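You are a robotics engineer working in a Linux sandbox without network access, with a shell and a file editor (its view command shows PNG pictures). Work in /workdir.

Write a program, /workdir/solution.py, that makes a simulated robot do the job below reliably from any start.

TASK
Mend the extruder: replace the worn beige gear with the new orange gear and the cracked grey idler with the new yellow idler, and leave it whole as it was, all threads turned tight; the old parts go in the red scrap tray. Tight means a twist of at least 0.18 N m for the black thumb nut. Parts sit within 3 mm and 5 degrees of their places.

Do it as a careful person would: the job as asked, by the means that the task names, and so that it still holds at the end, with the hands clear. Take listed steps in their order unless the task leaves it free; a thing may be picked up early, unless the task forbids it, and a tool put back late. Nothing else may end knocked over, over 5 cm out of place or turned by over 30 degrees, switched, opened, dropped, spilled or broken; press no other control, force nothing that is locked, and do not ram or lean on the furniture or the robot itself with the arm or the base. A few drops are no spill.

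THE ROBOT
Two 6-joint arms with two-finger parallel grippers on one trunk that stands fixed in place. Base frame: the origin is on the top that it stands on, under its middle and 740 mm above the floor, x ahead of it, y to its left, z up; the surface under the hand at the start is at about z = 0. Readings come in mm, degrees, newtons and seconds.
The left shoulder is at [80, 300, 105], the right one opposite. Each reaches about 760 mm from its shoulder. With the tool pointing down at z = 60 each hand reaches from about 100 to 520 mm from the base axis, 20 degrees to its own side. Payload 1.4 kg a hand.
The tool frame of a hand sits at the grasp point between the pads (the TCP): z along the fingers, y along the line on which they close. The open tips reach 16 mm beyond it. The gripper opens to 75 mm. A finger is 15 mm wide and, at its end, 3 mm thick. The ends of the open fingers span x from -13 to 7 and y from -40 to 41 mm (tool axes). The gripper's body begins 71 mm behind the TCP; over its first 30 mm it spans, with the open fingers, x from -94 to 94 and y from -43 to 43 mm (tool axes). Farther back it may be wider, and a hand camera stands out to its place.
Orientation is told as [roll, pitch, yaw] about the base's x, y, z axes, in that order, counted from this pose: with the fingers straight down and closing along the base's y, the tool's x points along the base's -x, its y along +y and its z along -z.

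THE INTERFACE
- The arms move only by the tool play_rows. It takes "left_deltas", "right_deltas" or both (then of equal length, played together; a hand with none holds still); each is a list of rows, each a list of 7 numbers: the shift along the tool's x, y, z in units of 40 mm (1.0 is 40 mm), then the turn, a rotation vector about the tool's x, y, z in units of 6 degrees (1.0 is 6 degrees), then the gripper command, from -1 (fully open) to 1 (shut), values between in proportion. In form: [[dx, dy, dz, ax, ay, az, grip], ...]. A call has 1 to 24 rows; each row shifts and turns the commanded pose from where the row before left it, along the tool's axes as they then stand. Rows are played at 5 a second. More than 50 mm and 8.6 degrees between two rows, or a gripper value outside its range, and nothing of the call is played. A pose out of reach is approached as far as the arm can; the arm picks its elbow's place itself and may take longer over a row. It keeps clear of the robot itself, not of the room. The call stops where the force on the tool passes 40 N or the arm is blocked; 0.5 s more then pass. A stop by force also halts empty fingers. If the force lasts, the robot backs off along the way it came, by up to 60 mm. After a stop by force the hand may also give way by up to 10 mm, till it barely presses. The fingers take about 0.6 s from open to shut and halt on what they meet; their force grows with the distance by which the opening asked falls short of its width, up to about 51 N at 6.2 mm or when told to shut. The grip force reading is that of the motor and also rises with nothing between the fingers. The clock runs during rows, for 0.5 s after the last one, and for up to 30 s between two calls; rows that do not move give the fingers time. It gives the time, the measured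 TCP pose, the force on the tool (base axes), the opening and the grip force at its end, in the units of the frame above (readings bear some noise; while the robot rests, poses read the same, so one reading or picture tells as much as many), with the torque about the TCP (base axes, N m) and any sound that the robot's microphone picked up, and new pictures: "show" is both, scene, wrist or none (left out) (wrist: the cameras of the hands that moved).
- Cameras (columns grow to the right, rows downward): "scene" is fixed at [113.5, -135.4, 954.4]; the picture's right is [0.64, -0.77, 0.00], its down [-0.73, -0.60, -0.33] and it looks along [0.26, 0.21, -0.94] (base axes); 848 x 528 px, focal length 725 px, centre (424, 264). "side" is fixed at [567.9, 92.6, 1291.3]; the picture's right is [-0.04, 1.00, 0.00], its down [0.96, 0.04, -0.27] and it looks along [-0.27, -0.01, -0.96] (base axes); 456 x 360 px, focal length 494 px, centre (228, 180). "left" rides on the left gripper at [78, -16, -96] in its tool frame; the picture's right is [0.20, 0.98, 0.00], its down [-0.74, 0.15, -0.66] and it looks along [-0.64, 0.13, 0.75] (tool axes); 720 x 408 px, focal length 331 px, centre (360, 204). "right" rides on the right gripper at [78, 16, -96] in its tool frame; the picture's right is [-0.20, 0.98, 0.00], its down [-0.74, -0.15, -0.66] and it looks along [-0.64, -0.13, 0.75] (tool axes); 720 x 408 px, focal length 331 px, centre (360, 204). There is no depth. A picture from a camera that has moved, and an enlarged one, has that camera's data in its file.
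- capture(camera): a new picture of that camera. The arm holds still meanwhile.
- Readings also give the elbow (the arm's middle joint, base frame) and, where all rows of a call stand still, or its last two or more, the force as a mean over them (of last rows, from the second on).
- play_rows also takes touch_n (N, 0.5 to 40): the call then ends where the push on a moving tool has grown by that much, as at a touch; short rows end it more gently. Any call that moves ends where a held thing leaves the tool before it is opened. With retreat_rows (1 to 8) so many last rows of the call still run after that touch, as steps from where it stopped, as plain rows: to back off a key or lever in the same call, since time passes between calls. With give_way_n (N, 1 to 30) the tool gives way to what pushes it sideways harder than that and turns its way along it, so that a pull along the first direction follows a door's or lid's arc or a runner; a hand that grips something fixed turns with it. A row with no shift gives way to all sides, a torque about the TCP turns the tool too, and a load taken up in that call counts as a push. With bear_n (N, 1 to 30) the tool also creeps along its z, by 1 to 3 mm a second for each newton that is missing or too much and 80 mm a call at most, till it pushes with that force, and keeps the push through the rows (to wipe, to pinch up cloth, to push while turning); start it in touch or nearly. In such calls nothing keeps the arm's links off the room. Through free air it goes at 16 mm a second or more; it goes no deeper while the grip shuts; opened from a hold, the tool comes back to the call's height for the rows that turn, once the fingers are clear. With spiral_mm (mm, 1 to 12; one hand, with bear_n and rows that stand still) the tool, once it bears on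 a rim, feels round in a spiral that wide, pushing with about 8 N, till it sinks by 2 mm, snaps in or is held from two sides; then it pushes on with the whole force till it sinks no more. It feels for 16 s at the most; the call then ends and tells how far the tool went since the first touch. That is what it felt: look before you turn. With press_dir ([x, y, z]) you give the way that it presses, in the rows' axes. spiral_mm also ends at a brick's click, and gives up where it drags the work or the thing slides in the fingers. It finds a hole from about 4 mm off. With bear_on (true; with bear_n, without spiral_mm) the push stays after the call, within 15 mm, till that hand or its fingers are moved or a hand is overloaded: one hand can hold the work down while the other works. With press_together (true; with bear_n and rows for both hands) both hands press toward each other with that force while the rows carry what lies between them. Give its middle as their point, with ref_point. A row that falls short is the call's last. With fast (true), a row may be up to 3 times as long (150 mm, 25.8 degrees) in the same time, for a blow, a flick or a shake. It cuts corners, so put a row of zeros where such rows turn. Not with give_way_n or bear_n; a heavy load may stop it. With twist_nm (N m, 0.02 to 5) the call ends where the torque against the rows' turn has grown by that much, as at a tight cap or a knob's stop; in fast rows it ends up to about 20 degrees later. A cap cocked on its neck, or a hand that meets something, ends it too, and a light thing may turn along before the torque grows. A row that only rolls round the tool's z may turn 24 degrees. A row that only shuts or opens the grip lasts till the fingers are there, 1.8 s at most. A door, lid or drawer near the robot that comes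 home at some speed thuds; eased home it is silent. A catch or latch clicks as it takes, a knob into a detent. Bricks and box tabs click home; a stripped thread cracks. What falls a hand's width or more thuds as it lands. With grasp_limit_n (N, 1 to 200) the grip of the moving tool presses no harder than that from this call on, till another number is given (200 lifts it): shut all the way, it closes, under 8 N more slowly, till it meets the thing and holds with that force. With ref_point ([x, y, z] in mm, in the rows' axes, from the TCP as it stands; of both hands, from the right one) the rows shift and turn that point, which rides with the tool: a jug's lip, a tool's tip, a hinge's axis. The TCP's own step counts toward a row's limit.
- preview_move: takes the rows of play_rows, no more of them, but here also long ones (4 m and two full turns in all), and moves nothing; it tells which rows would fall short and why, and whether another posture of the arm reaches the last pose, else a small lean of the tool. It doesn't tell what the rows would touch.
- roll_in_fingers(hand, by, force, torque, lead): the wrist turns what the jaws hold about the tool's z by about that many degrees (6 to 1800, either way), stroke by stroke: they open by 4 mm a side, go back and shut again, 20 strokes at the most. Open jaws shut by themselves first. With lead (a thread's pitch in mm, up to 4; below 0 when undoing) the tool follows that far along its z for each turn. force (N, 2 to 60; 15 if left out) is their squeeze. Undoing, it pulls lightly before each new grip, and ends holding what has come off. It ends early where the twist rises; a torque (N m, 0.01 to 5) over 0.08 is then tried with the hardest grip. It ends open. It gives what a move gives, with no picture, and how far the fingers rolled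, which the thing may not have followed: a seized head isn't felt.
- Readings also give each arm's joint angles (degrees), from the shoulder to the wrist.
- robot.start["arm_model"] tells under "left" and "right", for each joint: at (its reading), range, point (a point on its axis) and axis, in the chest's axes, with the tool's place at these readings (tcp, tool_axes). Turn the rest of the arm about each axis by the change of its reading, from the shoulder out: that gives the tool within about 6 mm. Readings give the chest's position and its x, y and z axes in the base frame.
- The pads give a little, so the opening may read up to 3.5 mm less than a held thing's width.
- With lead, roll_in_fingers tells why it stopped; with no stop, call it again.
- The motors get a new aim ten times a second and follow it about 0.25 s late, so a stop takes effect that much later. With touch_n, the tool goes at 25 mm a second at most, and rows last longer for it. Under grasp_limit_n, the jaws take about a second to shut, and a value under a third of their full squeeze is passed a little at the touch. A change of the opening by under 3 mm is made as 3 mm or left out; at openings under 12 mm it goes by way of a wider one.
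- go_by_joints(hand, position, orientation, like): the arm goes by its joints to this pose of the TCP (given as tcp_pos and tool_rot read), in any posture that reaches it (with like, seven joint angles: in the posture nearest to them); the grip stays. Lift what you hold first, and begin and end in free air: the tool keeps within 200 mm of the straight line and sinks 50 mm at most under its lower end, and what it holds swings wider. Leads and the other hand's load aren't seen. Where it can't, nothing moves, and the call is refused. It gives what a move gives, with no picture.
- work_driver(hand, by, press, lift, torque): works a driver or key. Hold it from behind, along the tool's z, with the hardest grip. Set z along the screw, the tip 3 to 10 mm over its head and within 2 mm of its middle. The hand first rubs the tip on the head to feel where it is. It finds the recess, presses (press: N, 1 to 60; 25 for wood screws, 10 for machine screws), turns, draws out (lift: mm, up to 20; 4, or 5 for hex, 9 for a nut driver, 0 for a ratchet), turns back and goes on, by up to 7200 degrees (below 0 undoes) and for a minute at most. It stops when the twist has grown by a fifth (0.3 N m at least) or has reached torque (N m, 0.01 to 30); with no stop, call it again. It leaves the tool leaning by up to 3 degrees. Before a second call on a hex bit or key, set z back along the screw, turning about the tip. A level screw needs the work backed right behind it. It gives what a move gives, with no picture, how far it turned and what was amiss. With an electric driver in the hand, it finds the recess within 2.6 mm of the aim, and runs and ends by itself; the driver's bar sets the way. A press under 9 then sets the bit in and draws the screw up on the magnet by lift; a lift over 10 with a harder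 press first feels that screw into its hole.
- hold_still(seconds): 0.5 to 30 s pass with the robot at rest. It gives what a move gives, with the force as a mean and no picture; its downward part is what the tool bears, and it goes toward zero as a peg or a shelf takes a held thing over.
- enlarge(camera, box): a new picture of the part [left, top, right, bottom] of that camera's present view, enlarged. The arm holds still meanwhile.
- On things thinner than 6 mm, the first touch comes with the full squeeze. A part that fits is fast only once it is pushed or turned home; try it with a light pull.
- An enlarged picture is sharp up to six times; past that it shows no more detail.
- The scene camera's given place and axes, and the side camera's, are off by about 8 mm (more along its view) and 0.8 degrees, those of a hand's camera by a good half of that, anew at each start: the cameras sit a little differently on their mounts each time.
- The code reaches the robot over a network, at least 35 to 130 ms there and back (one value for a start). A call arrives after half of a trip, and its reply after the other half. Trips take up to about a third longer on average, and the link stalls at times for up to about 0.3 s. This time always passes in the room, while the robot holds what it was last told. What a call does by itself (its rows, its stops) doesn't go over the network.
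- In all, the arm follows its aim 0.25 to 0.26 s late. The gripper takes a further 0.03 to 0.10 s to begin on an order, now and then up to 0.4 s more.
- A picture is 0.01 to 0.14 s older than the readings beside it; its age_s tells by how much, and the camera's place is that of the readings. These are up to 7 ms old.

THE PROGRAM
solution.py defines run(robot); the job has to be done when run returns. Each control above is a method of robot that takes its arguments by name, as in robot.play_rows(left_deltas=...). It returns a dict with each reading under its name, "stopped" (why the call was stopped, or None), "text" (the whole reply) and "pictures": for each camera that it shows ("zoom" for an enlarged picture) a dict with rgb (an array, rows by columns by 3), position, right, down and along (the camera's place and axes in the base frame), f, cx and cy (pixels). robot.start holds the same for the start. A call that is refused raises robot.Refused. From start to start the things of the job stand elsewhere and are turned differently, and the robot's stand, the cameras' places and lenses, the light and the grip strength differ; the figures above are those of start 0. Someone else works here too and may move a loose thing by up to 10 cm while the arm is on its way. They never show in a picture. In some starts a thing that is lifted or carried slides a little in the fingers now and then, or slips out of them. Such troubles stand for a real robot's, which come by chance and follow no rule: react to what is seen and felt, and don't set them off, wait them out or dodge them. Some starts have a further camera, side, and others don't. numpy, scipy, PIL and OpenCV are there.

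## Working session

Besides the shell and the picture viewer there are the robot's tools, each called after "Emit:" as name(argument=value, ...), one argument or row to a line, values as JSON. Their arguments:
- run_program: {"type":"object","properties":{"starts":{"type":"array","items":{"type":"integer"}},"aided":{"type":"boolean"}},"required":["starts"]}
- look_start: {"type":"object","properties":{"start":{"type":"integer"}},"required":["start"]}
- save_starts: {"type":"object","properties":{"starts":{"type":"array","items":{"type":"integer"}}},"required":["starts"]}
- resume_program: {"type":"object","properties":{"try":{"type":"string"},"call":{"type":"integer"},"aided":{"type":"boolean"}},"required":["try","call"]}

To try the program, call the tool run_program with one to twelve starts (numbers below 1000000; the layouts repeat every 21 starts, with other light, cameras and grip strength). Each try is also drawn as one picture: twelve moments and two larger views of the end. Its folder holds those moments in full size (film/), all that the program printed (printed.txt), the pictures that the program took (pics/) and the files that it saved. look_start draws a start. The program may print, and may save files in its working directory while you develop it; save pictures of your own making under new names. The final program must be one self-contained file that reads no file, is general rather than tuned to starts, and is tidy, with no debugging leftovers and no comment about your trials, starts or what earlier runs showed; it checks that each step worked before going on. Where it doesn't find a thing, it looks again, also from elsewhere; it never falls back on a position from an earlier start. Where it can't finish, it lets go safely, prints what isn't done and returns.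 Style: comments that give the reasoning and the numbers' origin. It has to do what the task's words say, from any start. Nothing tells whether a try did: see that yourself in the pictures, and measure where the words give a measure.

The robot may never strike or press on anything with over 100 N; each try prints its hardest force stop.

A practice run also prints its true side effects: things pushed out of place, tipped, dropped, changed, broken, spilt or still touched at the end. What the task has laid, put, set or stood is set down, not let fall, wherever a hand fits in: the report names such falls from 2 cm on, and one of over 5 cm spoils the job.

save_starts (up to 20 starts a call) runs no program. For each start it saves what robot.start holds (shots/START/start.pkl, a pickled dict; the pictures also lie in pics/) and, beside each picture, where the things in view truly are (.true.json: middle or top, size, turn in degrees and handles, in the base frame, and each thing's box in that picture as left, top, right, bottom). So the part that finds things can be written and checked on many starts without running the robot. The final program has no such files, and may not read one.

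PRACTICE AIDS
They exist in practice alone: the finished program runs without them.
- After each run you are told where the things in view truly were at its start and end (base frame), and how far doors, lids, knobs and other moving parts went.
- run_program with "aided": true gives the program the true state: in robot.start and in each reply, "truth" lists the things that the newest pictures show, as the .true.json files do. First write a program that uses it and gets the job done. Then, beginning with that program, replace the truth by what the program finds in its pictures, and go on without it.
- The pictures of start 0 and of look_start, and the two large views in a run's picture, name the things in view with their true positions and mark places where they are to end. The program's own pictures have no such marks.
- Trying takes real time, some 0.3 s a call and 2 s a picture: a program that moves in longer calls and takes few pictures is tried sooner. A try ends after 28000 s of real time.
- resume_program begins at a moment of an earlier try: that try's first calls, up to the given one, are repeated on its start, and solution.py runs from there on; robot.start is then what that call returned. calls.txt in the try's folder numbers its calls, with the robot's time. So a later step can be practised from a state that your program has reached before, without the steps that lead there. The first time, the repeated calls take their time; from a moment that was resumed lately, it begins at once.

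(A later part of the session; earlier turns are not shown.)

```bash
cd /workdir; cat build.py
```

```text
import sys,re
final='final' in sys.argv
resume=[a for a in sys.argv[1:] if a.endswith('.pkl')]
out=[]
for n in ['head','geo','shapes','see','parts','arm','bench','job']+([] if final else ['dbg'])+[a for a in sys.argv[1:] if a!='final' and a not in resume]:
    for l in open(f'/workdir/src/{n}.py'):
        if l.rstrip().endswith('# DEV') and (final or l.startswith('from ')): continue
        if resume and l.startswith('RESUME=None'): l=f"RESUME='/workdir/runs/{resume[0]}'\n"
        out.append(l)
open('/workdir/solution.py','w').write(''.join(out))
```

```bash
cd /workdir && sed -n 1,480p solution.py
```

```text
"""Mends the extruder with the left arm and its hand camera.

The thumb nut and the cover come off and are laid aside, the old idler and gear go in the scrap tray,
the new ones go on, and the cover and the nut go back. The arm's readings are some degrees off, so
each grasp and each fit is lined up by what the camera shows of the fingers, the part and its place.
"""
import re
from contextlib import suppress
from functools import lru_cache
from itertools import product

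import cv2
import numpy as np
from scipy.spatial.transform import Rotation

# ------------------------------------------------------------------------------------------------
# Poses: 4 x 4 matrices, in mm and degrees throughout
# ------------------------------------------------------------------------------------------------

X, Y, Z = np.eye(3)
DOWN = np.diag([-1.0, 1.0, -1.0])   # the tool's axes at roll = pitch = yaw = 0


def rotvec(v):
    return cv2.Rodrigues(np.radians(np.asarray(v, float)))[0]


def turn_of(T):
    return Rotation.from_matrix(T[:3, :3]).as_rotvec(degrees=True)


def pose(p=(0, 0, 0), R=np.eye(3)):
    T = np.eye(4)
    T[:3, :3], T[:3, 3] = R, p
    return T


def spin(yaw):
    return pose(R=rotvec(yaw * Z))


def inv(T):
    return pose(-T[:3, :3].T @ T[:3, 3], T[:3, :3].T)


def apply(T, p):
    return np.asarray(p, float) @ T[:3, :3].T + T[:3, 3]


def unit(v):
    return v / np.maximum(np.linalg.norm(v, axis=-1, keepdims=True), 1e-9)


def nudged(T, x, pivot=np.zeros(3)):
    """T shifted by x[:3] and turned by x[3:] about the pivot, all in T's own axes."""
    return T @ pose(pivot + x[:3], rotvec(x[3:])) @ pose(-pivot)


def nudge_between(A, B, pivot=np.zeros(3)):
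    D = inv(A) @ B
    return np.r_[apply(D, pivot) - pivot, turn_of(D)]


def raised(T, height):
    return pose(height * Z) @ T


def wrapped(angle):
    return (angle + 180) % 360 - 180


def tilt_of(T):
    return np.degrees(np.arccos(np.clip(T[2, 2], -1, 1)))


def yaw_of(T):
    return np.degrees(np.arctan2(T[1, 0] - T[0, 1], T[0, 0] + T[1, 1]))


def levelled(T):
    return pose(T[:3, 3]) @ spin(yaw_of(T))


def lying_flat(T, within):
    """Level, either way up, if it is within that many degrees of it."""
    over = pose(R=DOWN) if tilt_of(T) > 90 else pose()
    return levelled(T @ over) @ over if tilt_of(T @ over) < within else T


# ------------------------------------------------------------------------------------------------
# Shapes: things are built of convex solids, which tell what they hide and where their edges are
# ------------------------------------------------------------------------------------------------

METAL, MAT, WOOD, TEAL, ORANGE, YELLOW, RED, BEIGE, BLACK, GREY, WHITE = range(11)


class Solid:
    """Bounding planes, and edge samples as (point, direction, one face's normal, the other's)."""

    def __init__(self, colour, normals, offsets, edges, bevel=0.0, weight=1.0, barrel=None):
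        self.colour, self.bevel, self.weight, self.barrel = colour, bevel, weight, barrel
        self.normals, self.offsets = np.array(normals, float), np.array(offsets, float)
        self.edges = np.concatenate(edges)


def line(p, q, face, other, step, trim):
    length = max(np.linalg.norm(q - p) - 2 * trim, 0.0)
    n = int(round(length / step))
    along = (np.arange(n)[:, None] + 0.5) / max(n, 1) - 0.5
    rest = [np.tile(v, (n, 1)) for v in (unit(q - p), face, other)]
    return np.stack([(p + q) / 2 + along * length * unit(q - p)] + rest, axis=1)


def prism(colour, low, high, bevel=0.0, weight=1.0, step=2.5, ends=True, sides=True):
    """The solid between two level outlines with the same number of corners."""
    low, high = np.array(low, float), np.array(high, float)
    middle, n = (low.mean(0) + high.mean(0)) / 2, len(low)
    walls = unit(np.cross(np.roll(low, -1, 0) - low, high - low))
    walls *= np.sign((walls * (low - middle)).sum(1))[:, None]
    edges = [np.zeros((0, 4, 3))]
    for k in range(n):
        if sides:
            edges.append(line(low[k], high[k], walls[k - 1], walls[k], step, bevel))
        if ends:
            edges.append(line(low[k], low[(k + 1) % n], walls[k], -Z, step, bevel))
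            edges.append(line(high[k], high[(k + 1) % n], walls[k], Z, step, bevel))
    offsets = np.r_[(walls * low).sum(1), high[0, 2], -low[0, 2]]
    return Solid(colour, np.r_[walls, [Z, -Z]], offsets, edges, bevel, weight)


def oblong(x, y, z):
    return [(x[0], y[0], z), (x[1], y[0], z), (x[1], y[1], z), (x[0], y[1], z)]


def box(colour, x, y, z, bevel=0.0, weight=1.0, step=2.5):
    return prism(colour, oblong(x, y, z[0]), oblong(x, y, z[1]), bevel, weight, step)


def ring(x, y, r, z, n, face):
    a = (np.arange(n) + 0.5) * 2 * np.pi / n
    out = np.c_[np.cos(a), np.sin(a), 0 * a]
    return np.stack([[x, y, z] + r * out, np.cross(Z, out), np.tile(face * Z, (n, 1)), out], axis=1)


def cylinder(colour, x, y, r, z, bevel=0.0, weight=1.0):
    n, out = int(np.clip(4 * r, 14, 60)), ring(0, 0, 1, 0, 16, 1)[:, 0]
    return Solid(colour, np.r_[out, [Z, -Z]], np.r_[out[:, :2] @ [x, y] + r, z[1], -z[0]],
                 [ring(x, y, r, z[1], n, 1), ring(x, y, r, z[0], n, -1)], bevel, weight,
                 (x, y, r, z[0] + bevel, z[1] - bevel))


def hole(x, y, z, top, bottom, weight=1.0):
    """A hole's rims, by their radii, on a part that is z high. Its planes enclose nothing, so it hides nothing."""
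    rims = np.concatenate([ring(x, y, r, at, 16, face) for r, at, face in ((top, z, 1), (bottom, 0, -1)) if r])
    rims[:, 3] = 0.02 * rims[:, 3] - rims[:, 2]
    return Solid(METAL, [Z, -Z], [-9, -9], [rims], weight=weight)


class Shape:
    """Solids gathered into arrays. Each piece is (solids, where their origin lies)."""

    def __init__(self, *pieces):
        placed = [(s, np.array(at, float)) for solids, at in pieces for s in solids]
        self.colour, self.bevel, self.weight = (
            np.array([getattr(s, name) for s, _ in placed]) for name in ('colour', 'bevel', 'weight'))
        self.normals = np.concatenate([s.normals for s, _ in placed])
        self.offsets = np.concatenate([s.offsets + s.normals @ at for s, at in placed])
        self.starts = np.cumsum([0] + [len(s.offsets) for s, _ in placed[:-1]])
        self.edges = np.concatenate([s.edges + np.outer([1, 0, 0, 0], at) for s, at in placed])
        self.owner = np.concatenate([np.full(len(s.edges), k) for k, (s, _) in enumerate(placed)])
        self.barrels = [(k, s.barrel + np.r_[at[:2], 0, at[2], at[2]])
                        for k, (s, at) in enumerate(placed) if s.barrel]
        self.points = self.edges[:, 0]
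        self.middle = (self.points.min(0) + self.points.max(0)) / 2

    def depths(self, T, rays, grow=0.0):
        """For each ray from the camera and each solid, the depth at which it enters (or inf)."""
        rate = (rays @ T[:3, :3] @ self.normals.T + 1e-9).astype(np.float32)
        t = (self.offsets + grow - self.normals @ inv(T)[:3, 3]).astype(np.float32) / rate
        enter = np.maximum.reduceat(np.where(rate < 0, t, 0), self.starts, axis=1)
        leave = np.minimum.reduceat(np.where(rate > 0, t, np.inf), self.starts, axis=1)
        return np.where(enter < leave, enter, np.inf)

    def distance(self, points):
        """How far points lie outside the shape, at the least; negative inside."""
        beyond = points @ self.normals.T - self.offsets
        return np.maximum.reduceat(beyond, self.starts, axis=1).min(axis=1)

    def outline(self, eye):
        """The edges that face the eye: points, outward directions, is it a silhouette, solid."""
        p, along, a, b = self.edges.transpose(1, 0, 2)
        bevel = self.bevel[self.owner, None]
        p = p - bevel * (a + b)
        ray = unit(p - eye)
        sees_a, sees_b = (ray * a).sum(1) < 0, (ray * b).sum(1) < 0
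        out = unit(np.cross(along, ray))
        out *= np.where((out * (a + b)).sum(1) < 0, -1, 1)[:, None]
        rim = sees_a != sees_b
        p = p + bevel * np.where(rim[:, None], out, unit(a + b))
        rows = [np.c_[p, out, rim, self.owner][sees_a | sees_b]]
        for k, (x, y, r, z0, z1) in self.barrels:
            to, z = eye[:2] - [x, y], np.arange(z0 + 1.5, z1 - 1, 2.0)
            half = np.arccos(min(1.0, r / np.hypot(*to)))
            for angle in np.arctan2(to[1], to[0]) + np.array([half, -half]):
                out = np.tile([np.cos(angle), np.sin(angle), 0], (len(z), 1))
                rows.append(np.c_[out[:, :2] * r + [x, y], z, out, z * 0 + 1, z * 0 + k])
        rows = np.concatenate(rows)
        rows = rows[self.weight[rows[:, 7].astype(int)] > 0]
        return rows[:, :3], rows[:, 3:6], rows[:, 6] > 0, rows[:, 7].astype(int)


# ------------------------------------------------------------------------------------------------
# Seeing: colours in a picture, and fitting a shape's edges to it
# ------------------------------------------------------------------------------------------------

MAT_COLOUR = np.array([0.74, 1.0, 1.32])   # the blue mat under neutral light; it sets the white balance


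def hue_saturation(rgb):
    hsv = cv2.cvtColor(np.ascontiguousarray(rgb, np.float32), cv2.COLOR_RGB2HSV)
    return hsv[..., 0], hsv[..., 1], hsv[..., 2]


def closed(mask, size):
    return cv2.morphologyEx(mask.astype(np.uint8), cv2.MORPH_CLOSE, np.ones((size, size))) > 0


def opened(mask, size):
    return ~closed(~mask, size)


def colours_of(rgb, white):
    """A colour class for each pixel of a picture that is scaled so that the mat's green is 1.
    The bounds lie between the hues of the things' own colours; the first rule that holds counts."""
    h, s, v = hue_saturation(rgb)
    r, g, b = rgb.transpose(2, 0, 1)
    rules = [(ORANGE, (h > 11) & (h < 34) & (r > 1.45 * g) & (s > 0.52) & (v > 0.45)),
             (YELLOW, (h > 33) & (h < 75) & (g > 1.9 * b) & (v > 0.45)),
             (RED, ((h <= 11) | (h > 340)) & (s > 0.35) & (v > 0.55)),
             (MAT, (h > 201) & (h < 228) & (s > np.where(v > 0.7, 0.28, 0.36)) & (v > 0.4)),
             (TEAL, (h > 145) & (h < 200) & (s > 0.13) & (v > 0.3)),
             (BLACK, v < 0.6),
             (WOOD, (h > 25) & (h < 60) & (s > 0.38)),
             (BEIGE, (h > 20) & (h < 65) & (s > 0.17)),
             (WHITE, v > white)]
    return np.select([mask for _, mask in rules], [c for c, _ in rules], GREY).astype(np.uint8)


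def shows_as(classes, colour):
    """Plain colours fall in several classes, with the light and with what their gloss mirrors."""
    plain = {BLACK: (BLACK, GREY), GREY: (BLACK, GREY, BEIGE, WOOD, WHITE), BEIGE: (GREY, BEIGE, WOOD, WHITE)}
    return np.isin(classes, plain.get(colour, colour))


class View:
    """A picture of the hand's camera. `mat` is the mat's colour as last seen, in case none shows."""

    def __init__(self, picture, mat):
        self.rgb = np.asarray(picture['rgb']).astype(np.float32)
        self.f, self.centre = float(picture['f']), np.array([picture['cx'], picture['cy']]) - 0.5
        self.size = np.array(self.rgb.shape[1::-1])
        smooth = cv2.GaussianBlur(self.rgb, (0, 0), 0.8)
        h, s, v = hue_saturation(smooth)
        blue = (h > 198) & (h < 235) & (s > 0.33) & (v > 50)
        self.mat = np.median(smooth[blue], axis=0) if blue.mean() > 0.06 else mat
        self.colours = colours_of(smooth * MAT_COLOUR / self.mat, min(1.5, 235 / self.mat[1]))

    def project(self, p):
        return self.centre + self.f * p[..., :2] / np.maximum(p[..., 2:], 1.0)

    def rays(self, uv):
        uv = np.asarray(uv, float)
        return np.concatenate([(uv - self.centre) / self.f, np.ones(uv.shape[:-1] + (1,))], axis=-1)

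    def holds(self, uv, margin=0):
        return ((uv >= margin) & (uv <= self.size - 1 - margin)).all(axis=-1)

    def colour_at(self, uv):
        u, v = np.moveaxis(np.clip(np.round(uv), 0, self.size - 1).astype(int), -1, 0)
        return self.colours[v, u]


def first_hit(scene, rays, grow=0.0):
    """Depth and colour of what each ray meets first in the scene: [(shape, pose in the camera)]."""
    depth, colour = np.full(len(rays), np.inf), np.full(len(rays), -1)
    for shape, T in scene:
        d = shape.depths(T, rays, grow)
        nearer = d.min(1) < depth
        depth[nearer], colour[nearer] = d.min(1)[nearer], shape.colour[d.argmin(1)][nearer]
    return depth, colour


def visible_edges(view, shape, T, others):
    """The shape's edge samples that the view shows, with their pixels, normals and backgrounds."""
    p, out, rim, owner = shape.outline(inv(T)[:3, 3])
    seen = apply(T, p)
    keep = view.holds(view.project(seen), 4) & (seen[:, 2] > 20)
    p, out, rim, owner, seen = (a[keep] for a in (p, out, rim, owner, seen))
    own = shape.depths(T, seen / seen[:, 2:], -0.3)
    own[np.arange(len(p)), owner] = np.inf
    # Other things count as 1 mm larger, so that their edges are not taken for this one's.
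    keep = np.minimum(own.min(1), first_hit(others, seen / seen[:, 2:], 1.0)[0] + 3) > seen[:, 2] - 0.5
    p, out, rim, owner, seen = (a[keep] for a in (p, out, rim, owner, seen))
    uv = view.project(seen)
    normal = unit(view.project(seen + 0.1 * out @ T[:3, :3].T) - uv)
    behind = first_hit([(shape, T)] + list(others), view.rays(uv + 3 * normal))[1]
    return p, uv, normal, rim, owner, behind


def edge_candidates(view, uv, normal, colour, contrasts, reach):
    """The four likeliest edges along each normal: their offsets in pixels and scores up to 1."""
    s = np.arange(-reach - 3, reach + 4)
    across = uv[:, None] + s[:, None] * normal[:, None]
    along = normal[:, None, ::-1] * [-1, 1]
    profile = sum(cv2.remap(view.rgb, (across + k * along).astype(np.float32), None, cv2.INTER_LINEAR,
                            borderMode=cv2.BORDER_REPLICATE) for k in (-2, -1, 0, 1, 2)) / 5
    slope = np.linalg.norm(profile[:, 3:-1] - profile[:, 1:-3], axis=2)
    before, here, after = slope[:, :-2], slope[:, 1:-1], slope[:, 2:]
    offset = s[3:-3] + np.clip(0.5 * (before - after) / np.minimum(before - 2 * here + after, -1e-6), -0.5, 0.5)
    # Strength by ratios, so that exposure doesn't matter; a change of tint counts more than one of shade.
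    log = np.log(profile + 10)
    change = log[:, 5:-1] - log[:, 1:-5]
    shade = change.mean(2)
    strength = np.sqrt(0.5 * shade ** 2 + 3 * ((change - shade[..., None]) ** 2).sum(2))
    score = np.clip((strength - 0.03) / 0.17, 0, 1) * ((here >= before) & (here > after))
    # A coloured solid must show its colour inside the edge, and lose it outside if the background differs.
    shown, colour_2d = view.colour_at(across), colour[:, None]
    own = (shown == colour_2d) * 0.5
    akin = own + ((shown == ORANGE) & (colour_2d == YELLOW)) * 0.5   # the idler's side mirrors the gear
    inside, outside = akin[:, :-6] + akin[:, 1:-5], own[:, 5:-1] + own[:, 6:]
    vivid = np.isin(colour, (TEAL, ORANGE, YELLOW, RED))
    score[vivid] *= 0.1 + 0.9 * inside[vivid]
    score[vivid & contrasts] *= 1 - 0.9 * outside[vivid & contrasts]
    dark = (colour == BLACK) & contrasts
    score[dark] *= np.where(shade[dark] > 0, 1, 0.2)
    best = np.argsort(-score * np.exp(-0.5 * (offset / reach) ** 2), axis=1)[:, :4]
    return np.take_along_axis(offset, best, 1), np.take_along_axis(score, best, 1)


class Fit:
    """The pose of a shape that best explains the edges in some views from one place of the camera.

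    sights: [(view, shape, other things that may hide it)]; guess: its pose in the camera's axes;
    spread: the guess's standard deviations along and about the shape's axes, turning about pivot.
    Gives pose, quality (the share of its outline that the views bear out), the weighted number of
    outline samples in view, and information (the inverse covariance, by the views alone).
    Shadows and gloss cost a true fit up to 0.4 of its outline, and clutter lends a false one up to
    a third; the bounds that are set on quality lie between the two.
    """

    def __init__(self, sights, guess, spread, pivot=None):
        self.guess, self.spread = guess, np.array(spread, float)
        self.pivot = sights[0][1].middle if pivot is None else pivot
        self.pose, self.quality, self.samples, self.information = guess, 0.0, 0.0, np.zeros((6, 6))
        view, shape, _ = sights[0]
        doubt = self.spread[:2].max() + np.radians(self.spread[3:].max()) * 15
        reach = int(np.clip(2.5 * doubt * view.f / max(apply(guess, shape.middle)[2], 50), 6, 45))
        if self.improve(sights[:1], reach, 32):
            for reach, tries in ((8, 8), (4, 1), (3, 1)):
                self.improve(sights, reach, tries)

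    def measure(self, view, shape, others, reach):
        p, uv, normal, rim, owner, behind = visible_edges(view, shape, self.pose, others)
        if not len(p):
            return np.zeros((0, 6)), np.zeros((0, 4)), np.zeros((0, 4)), np.zeros(0)
        colour = shape.colour[owner]
        contrasts = rim & (behind != colour)
        offset, score = edge_candidates(view, uv, normal, colour, contrasts, reach)
        seen = apply(self.pose, p)
        pull = np.c_[normal, -(normal * seen[:, :2]).sum(1) / seen[:, 2]] * view.f / seen[:, 2:]
        pull = pull @ self.pose[:3, :3]
        weight = shape.weight[owner] * np.where(contrasts, 1, np.where(rim, 0.5, 0.25))
        return np.c_[pull, np.radians(np.cross(p - self.pivot, pull))], offset, score, weight

    def improve(self, sights, reach, tries):
        """Anneals several starting poses toward the edges within reach, and keeps the best."""
        J, offset, score, weight = (np.concatenate(a) for a in zip(*(self.measure(*s, reach) for s in sights)))
        if len(J) < 12:
            return False
        prior, home = np.diag(self.spread ** -2), nudge_between(self.pose, self.guess, self.pivot)
        scatter = np.linalg.inv(prior + J.T @ J / len(J) * (4 / reach) ** 2)
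        x = np.random.default_rng(0).multivariate_normal(np.zeros(6), 2 * scatter, tries)
        x[0] = 0
        squares = (J[:, :, None] * J[:, None]).reshape(-1, 36)
        for sigma in np.geomspace(reach / 3, max(0.8, reach / 16), 8):
            near = score * np.exp(-0.5 * ((offset - (x @ J.T)[..., None]) / sigma) ** 2)
            total = near.sum(2)
            # Neighbouring samples share their errors, so each counts as twice as noisy as it looks.
            w = weight * total / (total + 0.15) / (2 * sigma) ** 2
            information = (w @ squares).reshape(-1, 6, 6)
            pulled = (w * (near * offset).sum(2) / (total + 1e-9)) @ J + prior @ home
            x = np.linalg.solve(information + prior, pulled[..., None])[..., 0]
        merit = 0.3 * np.log1p(total / 0.3) @ weight - 0.5 * (((x - home) / self.spread) ** 2).sum(1)
        best = merit.argmax()
        close = np.abs(offset - (J @ x[best])[:, None]) < 1.5
        self.pose, self.samples = nudged(self.pose, x[best], self.pivot), weight.sum()
        self.quality = (score * close).max(1) @ weight / self.samples
        self.information = information[best]
        return True


def colour_match(view, shape, T, colour, others):
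    """Share of the shape's visible area of this colour that has it in the view, and that area in px."""
    uv = view.project(apply(T, shape.points))
    low, high = np.maximum(uv.min(0), 0), np.minimum(uv.max(0), view.size - 1)
    if (high - low).min() < 4:
        return 0.0, 0.0
    grid = np.stack(np.meshgrid(*np.linspace(low, high, 28).T), -1).reshape(-1, 2)
    depth, expected = first_hit([(shape, T)], view.rays(grid), -0.5)
    grid = grid[(expected == colour) & (depth < first_hit(others, view.rays(grid), 0.5)[0])]
    if len(grid) < 8:
        return 0.0, 0.0
    shown = view.colour_at(grid)
    shaded = min((shown == BLACK).mean(), 0.5) if colour == TEAL else 0   # teal shows as black in the shade
    return shows_as(shown, colour).mean() / (1 - shaded), len(grid) * np.prod(high - low) / 27 ** 2


def ring_contrast(view, T, radius):
    """The step in colour across three quarters of a circle within 0.8 mm of a pose's origin (in the camera).
    Grain, and the blur of other edges, show as much just outside the circle, so that is taken off."""
    log = np.log(cv2.GaussianBlur(view.rgb, (0, 0), 0.1 * view.f / T[2, 3]) + 10)
    centres = np.array([[(x, y, 0)] for x, y in product(np.linspace(-0.8, 0.8, 17), repeat=2)])
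    ways = np.array([spin(angle)[:3, 0] for angle in range(0, 360, 8)])
    inner, outer, beyond = (cv2.remap(log, np.float32(view.project(apply(T, centres + (radius + out) * ways))),
                                      None, cv2.INTER_LINEAR) for out in (-0.25, 0.25, 0.75))
    steps = np.linalg.norm(inner - outer, axis=2) - 2 * np.linalg.norm(outer - beyond, axis=2)
    return np.percentile(steps, 25, axis=1).max()


class Patches:
    """Where a view shows a colour that the known things in it don't account for."""

    def __init__(self, view, colour, known):
        self.view, self.colour = view, colour
        coarse = np.dstack(np.meshgrid(*[np.arange(2, size, 4) for size in view.size]))
        depth, theirs = first_hit(known, view.rays(coarse.reshape(-1, 2)), 2.5)
        self.depth, self.unclear = (
            cv2.resize(np.float32(a).reshape(coarse.shape[:2]), tuple(view.size), interpolation=cv2.INTER_NEAREST)
            for a in (depth, shows_as(theirs, colour) | (theirs == METAL) | (depth < 140) & (theirs == BLACK)))
        self.mask = shows_as(view.colours, colour) & (self.unclear == 0)

    def blobs(self):
        mask = opened(self.mask, 3)
        count, labels = cv2.connectedComponents(cv2.dilate(mask.astype(np.uint8), np.ones((7, 7))))
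        blobs = [np.argwhere((labels == k) & mask)[:, ::-1] for k in range(1, count)]
        return [blob for blob in blobs if len(blob) > 60]

    def overlap(self, shape, T, corners):
        """How well a pose (in the camera) covers what lies within the corners, and its offset from that in px."""
        view = self.view
        uv = np.r_[np.clip(view.project(apply(T, shape.points[::3])), 0, view.size - 1), corners]
        grid = np.stack(np.meshgrid(*np.linspace(uv.min(0), uv.max(0), 24).T), -1).reshape(-1, 2)
        (u, v), (depth, colour) = grid.T.astype(int), first_hit([(shape, T)], view.rays(grid))
        tells = (self.unclear[v, u] == 0) & ((depth < self.depth[v, u] + 8) | np.isinf(depth)) & (colour != METAL)
        expected, found = tells & (colour == self.colour), tells & self.mask[v, u]
        if not expected.any() or not found.any():
            return 0.0, np.zeros(2)
        return (expected & found).sum() / (expected | found).sum(), grid[found].mean(0) - grid[expected].mean(0)


# ------------------------------------------------------------------------------------------------
# The things of the job, measured from pictures. The extruder's origin is on the table under its
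# shaft, with y toward the idler's pins. A loose part has these axes too, and its origin on its
# underside.
# ------------------------------------------------------------------------------------------------

def both(make):
    return [make(side) for side in (-1, 1)]


FRAME = [box(GREY, (-50, 50), (-78, 58), (0, 5), 0.5, step=4),
         *[cylinder(BLACK, x, y, 4.25, (5, 7), weight=0.6) for x in (-43, 43) for y in (-70.5, 50.5)],
         *[box(METAL, (-36, 36), y, (5, 44), 1, 0.4, 4) for y in ((38, 46), (-68, -60))],
         box(METAL, (-21, 21), (-56, -14), (10, 44), weight=0),                     # motor
         box(TEAL, (-38, 38), (-70, 48), (44, 54), 2, step=3),                      # deck
         cylinder(METAL, 0, -35, 11, (55, 65), weight=0),                           # pinion
         cylinder(TEAL, 0, -54, 5, (54, 80), weight=0.5),                           # post
         *both(lambda side: cylinder(TEAL, 24 * side, 30, 6, (54, 67), weight=0.5)),
         *both(lambda side: cylinder(METAL, 24 * side, 30, 3, (67, 92), 0.8)),      # pins
         cylinder(METAL, 0, 0, 4, (54, 80)), cylinder(METAL, 0, 0, 3, (80, 101), 0.5)]
```

```bash
cd /workdir && sed -n 480,940p solution.py
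```

```text
         cylinder(METAL, 0, 0, 4, (54, 80)), cylinder(METAL, 0, 0, 3, (80, 101), 0.5)]

TRAY = [box(RED, (-84, 84), (-49, 49), (0, 24), 2, step=5)]
TRAY_WALLS = Shape(([*both(lambda side: box(RED, sorted((78 * side, 84 * side)), (-49, 49), (0, 24))),
                     *both(lambda side: box(RED, (-84, 84), sorted((43 * side, 49 * side)), (0, 24)))], (0, 0, 0)))
TRAY_FLOOR = 4.0


TOOTH = 360 / 34   # degrees from one of the gear's teeth to the next
HUB = [cylinder(METAL, 0, 0, 9.9, (10.6, 24)), cylinder(METAL, 0, 0, 7, (0, 2), weight=0), hole(0, 0, 24, 4.2, 4.2)]


def gear_solids(colour):
    """As it looks from afar, where the teeth blur into a rim."""
    return [cylinder(colour, 0, 0, 26, (2, 10.6)), *HUB]


def toothed_solids(colour):
    tooth = [[(23.5, -1.5, z), (27, -0.53, z), (27, 0.53, z), (23.5, 1.5, z)] for z in (2, 10.6)]
    teeth = [prism(colour, *apply(spin(k * TOOTH), tooth), step=1.5, sides=False) for k in range(34)]
    return [cylinder(colour, 0, 0, 24, (2, 10.6), weight=0), *HUB, *teeth]


def idler_solids(colour):
    """The roller turns between two tabs. The top shows its axle, and the underside has wider countersinks."""
    return [box(colour, (-33, 33), (-8, 8), (0, 13), 1.2, step=2),
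            *[box(colour, (-4.3, 4.3), (-13.7, -7), z, 0.4, step=1.5) for z in ((0, 2.5), (10.5, 13))],
            cylinder(METAL, 0, -10, 8, (3, 10), weight=0.7), hole(0, -10, 13, 2.4, 0, 2),
            *both(lambda side: hole(24 * side, 0, 13, 3.7, 4.3, 2))]


COVER = [box(TEAL, (-14, 14), (-60, 20), (0, 8), 1, step=2), box(TEAL, (-32, 32), (20, 40), (0, 8), 1, step=2),
         hole(0, 0, 8, 3.7, 3.5), *both(lambda side: hole(24 * side, 30, 8, 3.8, 4.6, 2))]

NUT = [cylinder(BLACK, 0, 0, 12.7, (4, 13)), cylinder(BLACK, 0, 0, 7, (0, 4)), hole(0, 0, 13, 3.45, 3.5, 2)]
PITCH = 1.0    # the stud is an M6
THREAD = 5.5   # how high over its seat the nut stands where the thread begins

# A finger's outline in the tool's axes: z, how far it reaches back along x, and its thickness.
FINGER = [(16, -6.7, 2.3), (13, -9.7, 3.0), (4, -19.1, 4.7), (-6, -27.2, 6.15), (-18, -37.1, 10.1),
          (-30, -46.7, 15.3), (-42, -82, 20.2), (-52, -95, 24.3)]


def hand_shape(opening, *more):
    """The fingers and their slide, which is what the hand's camera sees of it."""
    solids = [box(BLACK, (-97, 7), (-62, 62), (-110, -54), weight=0, step=12), *more]
    for side in (-1, 1):
        levels = [oblong((back, 6.2), side * (opening / 2 + np.array([0.04 * (16 - z), thick])), z)
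                  for z, back, thick in FINGER]
        solids += [prism(BLACK, low, high, step=1.5, ends=high is levels[0])
                   for high, low in zip(levels, levels[1:])]
    return Shape((solids, (0, 0, 0)))


@lru_cache
def whole_hand(opening):
    """With the camera and the wrist, for keeping clear of things."""
    return hand_shape(min(opening, 75), box(BLACK, (-94, 97), (-43, 43), (-116, -71), step=5),
                      box(BLACK, (-90, 2), (-46, 46), (-230, -110), step=10))


# ------------------------------------------------------------------------------------------------
# The left arm. All moves are planned in joint angles, where its friction and its errors live.
# ------------------------------------------------------------------------------------------------

class Trouble(Exception):
    """A step didn't come out as it should; it may be tried again."""


class Slipped(Trouble):
    """The part has left the fingers."""


JOINTS = [0, 1, 3, 4, 5, 6]   # the third of the seven angles that are read is always zero
OPEN = 75.0
ROW_UNITS = np.array([40.0, 40, 40, 6, 6, 6])   # mm and degrees for a row's 1.0


def tool_reading(reply):
    R = Rotation.from_euler('xyz', reply['left_tool_rot'], degrees=True).as_matrix()
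    return pose(reply['left_tcp_pos'], R @ DOWN)


def drawn_in(q, far=False, higher=False):
    """The same bearing and turn of the wrist, with the hand 265 mm (far in: 125) from the arm's foot,
    and about 180 mm (higher: 260) over the table."""
    shoulder, elbow = (-30, 115) if far else (5, 85)
    return np.array([q[0], shoulder - 5 * higher, elbow - 15 * higher, 85, 90, q[5]])


class Chain:
    """Kinematics by the joint axes that the robot tells."""

    def __init__(self, start):
        model, chest = start['arm_model']['left'], np.array(start['chest position'])
        self.at = np.array(model['at'])[JOINTS]
        self.low, self.high = np.array(model['range'])[JOINTS].T
        self.points, self.axes = np.array(model['point'])[JOINTS] + chest, unit(np.array(model['axis'])[JOINTS])
        self.tool = pose(model['tcp'] + chest, Rotation.from_matrix(np.array(model['tool_axes']).T).as_matrix())
        self.base = self.points[0] * [1, 1, 0]

    def frames(self, q):
        T, points, axes = np.eye(4), [], []
        for p, a, angle in zip(self.points, self.axes, q - self.at):
            points.append(apply(T, p))
            axes.append(T[:3, :3] @ a)
            R = rotvec(a * angle)
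            T = T @ pose(p - R @ p, R)
        return T @ self.tool, np.array(points), np.array(axes)

    def fk(self, q):
        return self.frames(q)[0]

    def bearing(self, points):
        return np.degrees(np.arctan2(*(points - self.base).T[1::-1]))

    def wrist(self, T, points):
        """About the last joint's angle, for a tool that is turned like T and stands at these points."""
        return wrapped(yaw_of(T @ pose(R=DOWN)) - self.bearing(points))

    def ik(self, T, q=None):
        if q is None:   # begin with the elbow up and the arm pointing at the place
            q = [-self.bearing(T[:3, 3]), 15, 80, 75, 90, self.wrist(T, T[:3, 3])]
        q = np.array(q, float)
        for _ in range(30):
            now, points, axes = self.frames(q)
            miss = np.r_[T[:3, 3] - now[:3, 3], turn_of(T @ inv(now))]
            if np.abs(miss).max() < 0.003:
                q[5] = wrapped(q[5])
                return q
            J = np.vstack([np.radians(np.cross(axes, now[:3, 3] - points)).T, axes.T])
            step = np.linalg.solve(J.T @ J + 1e-4 * np.eye(6), J.T @ miss)
            q += step * min(1.0, 20 / np.abs(step).max())
        return None

    def leaning_ik(self, T, q=None):
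        """High up or far out the tool can't point straight down; it then leans outward as much as it must.
        Near the arm's foot it swings about the wrist for that, which keeps the wrist off the first joint's axis."""
        out = (T[:3, 3] - self.base) * [1, 1, 0]
        axis, swing = np.cross(unit(out), Z), unit(out) * np.interp(np.linalg.norm(out), (140, 210), (3.3, 0))
        for lean in range(0, 60, 2):
            found = self.ik(pose(T[:3, 3] + swing * lean, rotvec(axis * lean) @ T[:3, :3]), q)
            if found is not None and found[3] < self.high[3] - 1 and found[2] > 20:
                return found
        raise Trouble('a place is out of reach')

    def margin(self, q):
        return -99.0 if q is None else min((q - self.low).min(), (self.high - q).min())


class Arm:
    # Each joint trails its aim by up to a degree. An approach that always turns the joints the same
    # way (that of a descent) and ends slowly leaves the same lag each time, so it can be allowed for.
    BACK = np.array([1.5, 1.5, 2.5, -2.5, 1.5, 1.5])
    FRICTION = np.array([0.5, 0.5, 0.9, 0.6, 0.55, 0.55])
    RAMP = [1, 1, 0.8, 0.6, 0.4, 0.3, 0.2, 0.1, 0]

    def __init__(self, robot):
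        self.robot, self.chain = robot, Chain(robot.start)
        self.error = np.zeros(8)   # what the six joints truly differ from their readings, and two sags
        self.lag = np.sign(self.BACK) * self.FRICTION
        self.grip, self.holding = -1.0, False
        self.overhang = 0.0        # how far from the TCP a held part reaches
        self.note(robot.start)
        self.take_aim(self.q)

    def take_aim(self, q):
        """aim: the joint angles last asked for. command: the pose that the robot has summed up from the rows."""
        self.aim, self.command = q.copy(), self.chain.fk(q)

    def note(self, reply):
        self.reply, self.opening = reply, reply['left_gripper_width']
        angles = np.array(reply['left_joint angles'])[JOINTS]
        finer = self.chain.ik(tool_reading(reply), angles)
        self.q = angles if finer is None else finer

    def deviation(self, q, error):
        """Shoulder and elbow sag in proportion to how far out from them the wrist is."""
        points = self.chain.frames(q)[1]
        levers = np.linalg.norm((points[3] - points[1:3])[:, :2], axis=1) / 250 - 0.8
        return error[:6] + np.r_[0, error[6:8] * levers, 0, 0, 0]

    def tool_at(self, q, error=None):
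        return self.chain.fk(q + self.deviation(q, self.error if error is None else error))

    @property
    def tool(self):
        return self.tool_at(self.q)

    @property
    def dangling(self):
        return self.holding and self.overhang > 80

    @property
    def travel_height(self):
        """A held part then passes 25 mm over the stud. A long one that is held by its end may hang 70 mm lower."""
        return 155 + 70 * self.dangling

    def joints_for(self, T, near=None):
        q = self.chain.ik(T, near)
        return None if q is None else q - self.deviation(q, self.error)

    def reach(self, T):
        q = self.chain.leaning_ik(T)
        return q - self.deviation(q, self.error)

    def nearness_to_body(self, T):
        """Asks the robot about the swing (11 rows), the way down to a pose and the room round it.
        Gives a cost, or inf where the arm would meet the body or have to change its posture on the way down."""
        top = (self.travel_height - T[2, 3]) * Z
        trials = [(np.inf, shift) for shift in (top, top / 2, -25 * T[:3, 2], -3 * Z)]
        trials += [(cost, gap * way - 3 * Z) for cost, gap in ((6, 8), (2, 22)) for way in (-X, Y, -Y)]
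        try:
            ends = [self.reach(pose(shift) @ T) for _, shift in trials]
        except Trouble:
            return np.inf
        if np.abs(np.diff(ends[:4], axis=0)).max() > 50:
            return np.inf
        swing = np.linspace(*self.ends_of_swing(ends[0]), 10)
        aims = [*swing, (swing[-1] + ends[0]) / 2, *ends]
        poses = [self.command] + [self.chain.fk(np.clip(q, self.chain.low + 2, self.chain.high - 2)) for q in aims]
        rows = [[*nudge_between(A, B) / ROW_UNITS, -1] for A, B in zip(poses, poses[1:])]
        text = self.robot.preview_move(left_deltas=rows)['text']
        met = re.search(r'row (\d+): the arm would meet', text)
        return trials[max(int(met[1]) - 12, 0)][0] if met else 0

    def play(self, aims, rest=1):
        """Runs through the aims, in rows of up to 38 mm and 7.7 degrees (5 of any but the last joint), and rests."""
        rows = []
        for aim in aims:
            aim = np.clip(aim, self.chain.low + 1, self.chain.high - 1)
            path = [self.chain.fk(q) for q in np.linspace(self.aim, aim, 7)]
            sixths = np.array([nudge_between(A, B) for A, B in zip(path, path[1:])]).reshape(6, 2, 3)
            count = max(6 * (np.linalg.norm(sixths, axis=2) / [38, 7.7]).max(), np.abs(aim - self.aim)[:5].max() / 5)
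            for q in np.linspace(self.aim, aim, int(count) + 2)[1:]:
                # The robot drops a row's finest digits; what is rounded off here goes into the next row.
                step = np.round(nudge_between(self.command, self.chain.fk(q)) / ROW_UNITS * 500) / 500
                rows.append([*step, self.grip])
                self.aim, self.command = q, nudged(self.command, step * ROW_UNITS)
        self.send(rows + [[0] * 6 + [self.grip]] * rest)

    def roll(self, angle, pace=15.0, **options):
        """Turns about the tool's own axis, anticlockwise as seen from above, by `pace` degrees a row."""
        count = int(np.ceil(abs(angle) / pace))
        turn = round(-angle / count / 6, 3)
        for _ in range(count):
            self.command = self.command @ spin(6 * turn)
            self.aim = self.chain.ik(self.command, self.aim)
        return self.send([[0, 0, 0, 0, 0, turn, self.grip]] * count + [[0] * 6 + [self.grip]], **options)

    def send(self, rows, **options):
        for first in range(0, len(rows), 24):
            try:
                reply = self.robot.play_rows(left_deltas=rows[first:first + 24], **options)
            except self.robot.Refused as refusal:
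                self.take_aim(self.q)
                self.renew_aim()
                raise Trouble(f'a move was refused ({refusal})')
            self.note(reply)
            why = reply['stopped'] or ('out of reach' if 'out of reach' in reply['text'] else '')
            if why:
                self.take_aim(self.q)   # the robot has set its aim to about where it is
            if self.holding and (self.opening < 6 or 'left the tool' in why):
                self.holding = False
                raise Slipped('it slipped out of the fingers')
            if why and not (options and 'torque' in why):
                raise Trouble(f'the arm was stopped ({why})')
            if why:
                return True
        return False

    def set_opening(self, opening):
        self.grip = float(np.clip(1 - 2 * opening / OPEN, -1, 1))
        self.play([], rest=2)

    def shift(self, shift, step=4.0):
        """Straight on from the present aim."""
        shares = np.linspace(0, 1, int(np.linalg.norm(shift) / step) + 2)[1:]
        self.play([self.chain.leaning_ik(pose(share * shift) @ self.command, self.aim) for share in shares])

    def renew_aim(self):
        """The robot's sum of the rows drifts from this one's; a move to the aim as such sets both equal."""
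        q = np.clip(self.aim, self.chain.low + 2, self.chain.high - 2)
        T = self.chain.fk(q)
        angles = Rotation.from_matrix(T[:3, :3] @ DOWN).as_euler('xyz', degrees=True)
        try:
            self.note(self.robot.go_by_joints(hand='left', position=T[:3, 3].tolist(), orientation=angles.tolist(),
                                              like=np.insert(q, 2, 0).tolist()))
        except self.robot.Refused:
            return   # too near something for such a move; the next one makes up for it
        self.take_aim(q)

    def rise(self):
        """Straight up to the travelling height, or as far as the arm can keep to that line and on by the joints."""
        height, aims = self.travel_height - self.tool[2, 3], []
        if height < 10:
            return
        try:
            for h in np.linspace(0, height, int(height / 15) + 2)[1:]:
                aims.append(self.chain.leaning_ik(raised(self.command, h), self.aim))
        except Trouble:
            aims.append(drawn_in(self.aim, higher=self.dangling))
        self.play(aims)
        self.renew_aim()

    def ends_of_swing(self, q):
        """An arm that is stretched out would sweep into the leaflets, so it is drawn in for a swing.
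        With the first joint past 80 degrees, the hand has to come far in to clear the robot's mast."""
        by_mast, higher = max(self.aim[0], q[0]) > 80, self.dangling
        return [drawn_in(a, by_mast, higher) if by_mast or higher or a[1] > 15 else a for a in (self.aim, q)]

    def swing(self, q):
        """To joint angles high over the table."""
        self.rise()
        self.play([*self.ends_of_swing(q), q] if abs(q[0] - self.aim[0]) > 12 else [q])

    def travel(self, T):
        """To the pose, from straight above."""
        height = max(self.travel_height - T[2, 3], 0)
        self.swing(self.reach(raised(T, height)))
        steps = np.linspace(height, 0, int(height / 15) + 2)[1:]
        self.play([self.reach(raised(T, h)) + self.lag for h in steps if h > 18])

    def settle_within(self, T, slack, tries=5):
        """Joints stick and slip by chance, so the approach is made again till it comes out close enough."""
        for _ in range(tries):
            self.settle(T)
            if self.is_at(T, slack):
                break

    def is_at(self, T, slack):
        miss = nudge_between(T, self.tool)
        return np.linalg.norm(miss[:2]) < slack and abs(miss[2]) < 4 and np.abs(miss[3:]).max() < 1.5 * slack

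    def settle(self, T, onward=None):
        """The slow approach to a pose from 20 mm higher up. With onward, it runs on by that shift."""
        q = self.reach(T)
        if self.chain.margin(q) < -4:
            raise Trouble('a place is beyond the range of a joint')
        aims = [q + self.lag - share * self.BACK for share in self.RAMP]
        if onward is not None:
            shares = np.linspace(0, 1, int(np.linalg.norm(onward) / 2.5) + 2)[1:]
            aims += [self.reach(pose(share * onward) @ T) + self.lag for share in shares]
        self.play(aims)
        # Friction leaves the tool up to 10 mm off its aim, and laying a part down adds a few.
        if np.linalg.norm((self.chain.fk(self.q) - self.command)[:3, 3]) > 22:
            self.play([self.q])
            raise Trouble('the hand is held up by something')
        if onward is None and np.abs(q - self.q).max() < 2:
            self.lag += 0.6 * (q - self.q)


# ------------------------------------------------------------------------------------------------
# What is where on the bench, as the hand's camera finds it
# ------------------------------------------------------------------------------------------------

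def grasp(y, tips, yaw, x=0.0):
    """The tool in a part's axes, pointing down, with the fingertips (16 mm past the TCP) at that height."""
    return pose((x, y, tips + 16)) @ spin(yaw) @ pose(R=DOWN)


class Part:
    """seat: its place in the extruder. entry: how far over the seat it meets the stud or the pins.
    grasps: (tool pose, width held, cost). A round part may lie and be held at any yaw.
    Costs only rank choices: a unit is about as bad as a millimetre less room, or a degree nearer a joint's limit."""

    def __init__(self, name, solids, colour, seat=(0, 0, 0), entry=0, grasps=(), is_round=False):
        self.name, self.solids, self.colour, self.shape = name, solids, colour, Shape((solids, (0, 0, 0)))
        self.seat, self.entry, self.grasps, self.is_round = pose(seat), entry, grasps, is_round
        self.radius = np.linalg.norm((self.shape.points - self.shape.middle)[:, :2], axis=1).max()
        self.turned_over = nudged(np.eye(4), np.r_[0 * X, 180 * Y], solids[0].edges[:, 0, 2].mean() * Z)
        # The tilts at which it can lie, each with the range from which it topples there.
        self.rests = {0: (0, 35), 90: (75, 105), 180: (150, 180)}
        self.stands = 0        # how high over its seat it stands when it has been put on
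        self.toothed = None    # a finer shape, for enlarged pictures
        self.pin_holes = []    # their middles on its top
        self.pose = None       # where it was last seen lying loose
        self.tumbled = False   # it may not be upright
        self.not_at = []       # where it was looked for in vain
        self.laid = []         # the poses that have been chosen for laying it aside
        self.astray = False    # it is on the extruder, but has to come off again

    def height(self, extruder, found):
        return (found - extruder @ self.seat)[2, 3]

    def sits_wrong(self, extruder, found):
        """Caught on something it stands too high; upside down, the nut's rim stands 4 mm too low."""
        return not -2.5 < self.height(extruder, found) - self.stands < 2


def gear(name, colour):
    grasps = [(grasp(0, 12.5, -90), 20, 0), (grasp(0, 2.3, -90), 53, 8)]   # by the hub, by the rim
    part = Part(name, gear_solids(colour), colour, (0, 0, 55), 46, grasps, True)
    part.toothed = Shape((toothed_solids(colour), (0, 0, 0)))
    part.rests = {0: (0, 68), 142: (110, 150), 180: (170, 180)}   # at 142 it lies on its hub and its rim
    return part


def idler(name, colour):
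    # By its ends the fingers stay clear of the gear's hub, and a push goes evenly onto both pins.
    grasps = [(grasp(0, 3, -90), 66, 0), (grasp(0, 3, 90), 66, 1)]
    grasps += [(grasp(0, 3, yaw, x), 16, 4) for yaw, x in ((0, 17), (180, -17))]
    part = Part(name, idler_solids(colour), colour, (0, 30, 67), 25, grasps)
    part.pin_holes = both(lambda side: (24 * side, 0, 13))
    return part


def cover():
    # By the stem near the holes, by an arm of the bar, or by the stem's end for turning it over.
    grasps = [(grasp(9, 1.5, -90), 28, 0), (grasp(-12, 1.5, 90), 28, 2)]
    grasps += [(grasp(30, 1.5, yaw, x), 20, 12) for yaw, x in ((0, 24), (180, -24))]
    grasps += [(grasp(-46, -1, yaw), 28, 12) for yaw in (-90, 90)]
    part = Part('cover', COVER, TEAL, (0, 0, 80), 21, grasps)
    part.pin_holes = both(lambda side: (24 * side, 30, 8))
    part.rests = {0: (0, 75), 90: (80, 85), 180: (150, 180)}   # it is so thin that it topples from 6 degrees off edge
    return part


def thumb_nut():
    part = Part('thumb nut', NUT, BLACK, (0, 0, 88), 13, [(grasp(0, 3, -90), 25.4, 0)], True)
    part.stands, part.rests = THREAD, {0: (0, 60), 90: (80, 105), 180: (150, 180)}
    return part


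class Look:
    """Views from one place, with the camera's pose and the hand as it stands in them."""

    def __init__(self, view, q, opening):
        self.views, self.q, self.hand = [view], q.copy(), hand_shape(opening)


class Bench:
    CELL, CORNER, CELLS = 5.0, np.array([-100.0, -350.0]), (180, 240)   # the map of the table
    PIVOT = np.array([0.0, 0.0, 75.0])   # the extruder's pose matters most round its shaft

    def __init__(self, robot, arm):
        self.robot, self.arm = robot, arm
        picture = robot.start['pictures']['left']
        axes = Rotation.from_matrix(np.array([picture[k] for k in ('right', 'down', 'along')]).T)
        self.mount = inv(tool_reading(robot.start)) @ pose(picture['position'], axes.as_matrix())
        self.mat = 110 * MAT_COLOUR
        self.nut, self.cover = thumb_nut(), cover()
        self.old_gear, self.new_gear = gear('old gear', BEIGE), gear('new gear', ORANGE)
        self.old_idler, self.new_idler = idler('old idler', GREY), idler('new idler', YELLOW)
        self.tray = Part('scrap tray', TRAY, RED)
        self.parts = [self.nut, self.cover, self.old_gear, self.new_gear, self.old_idler, self.new_idler]
        self.old = [self.old_idler, self.old_gear]
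        self.whole = [self.new_gear, self.new_idler, self.cover, self.nut]
        self.stack = [self.old_gear, self.old_idler, self.cover, self.nut]   # what sits on the extruder
        self.held, self.in_hand = None, None
        self.fallen = []   # a part that has slipped out of the fingers, once for each try at it that is left
        self.extruder, self.doubt = None, None
        self.cells = np.dstack([*np.indices(self.CELLS) * self.CELL + self.CORNER[:, None, None], np.zeros(self.CELLS)])
        self.votes, self.paper = np.zeros(self.CELLS), np.zeros(self.CELLS, bool)   # for bare mat; under a leaflet
        self.room = self.leaflets = self.off_mat = None

    # --- taking pictures

    def look(self, close_on=None):
        """A picture, and an enlarged one round the given points of the room."""
        view = View(self.robot.capture(camera='left')['pictures']['left'], self.mat)
```

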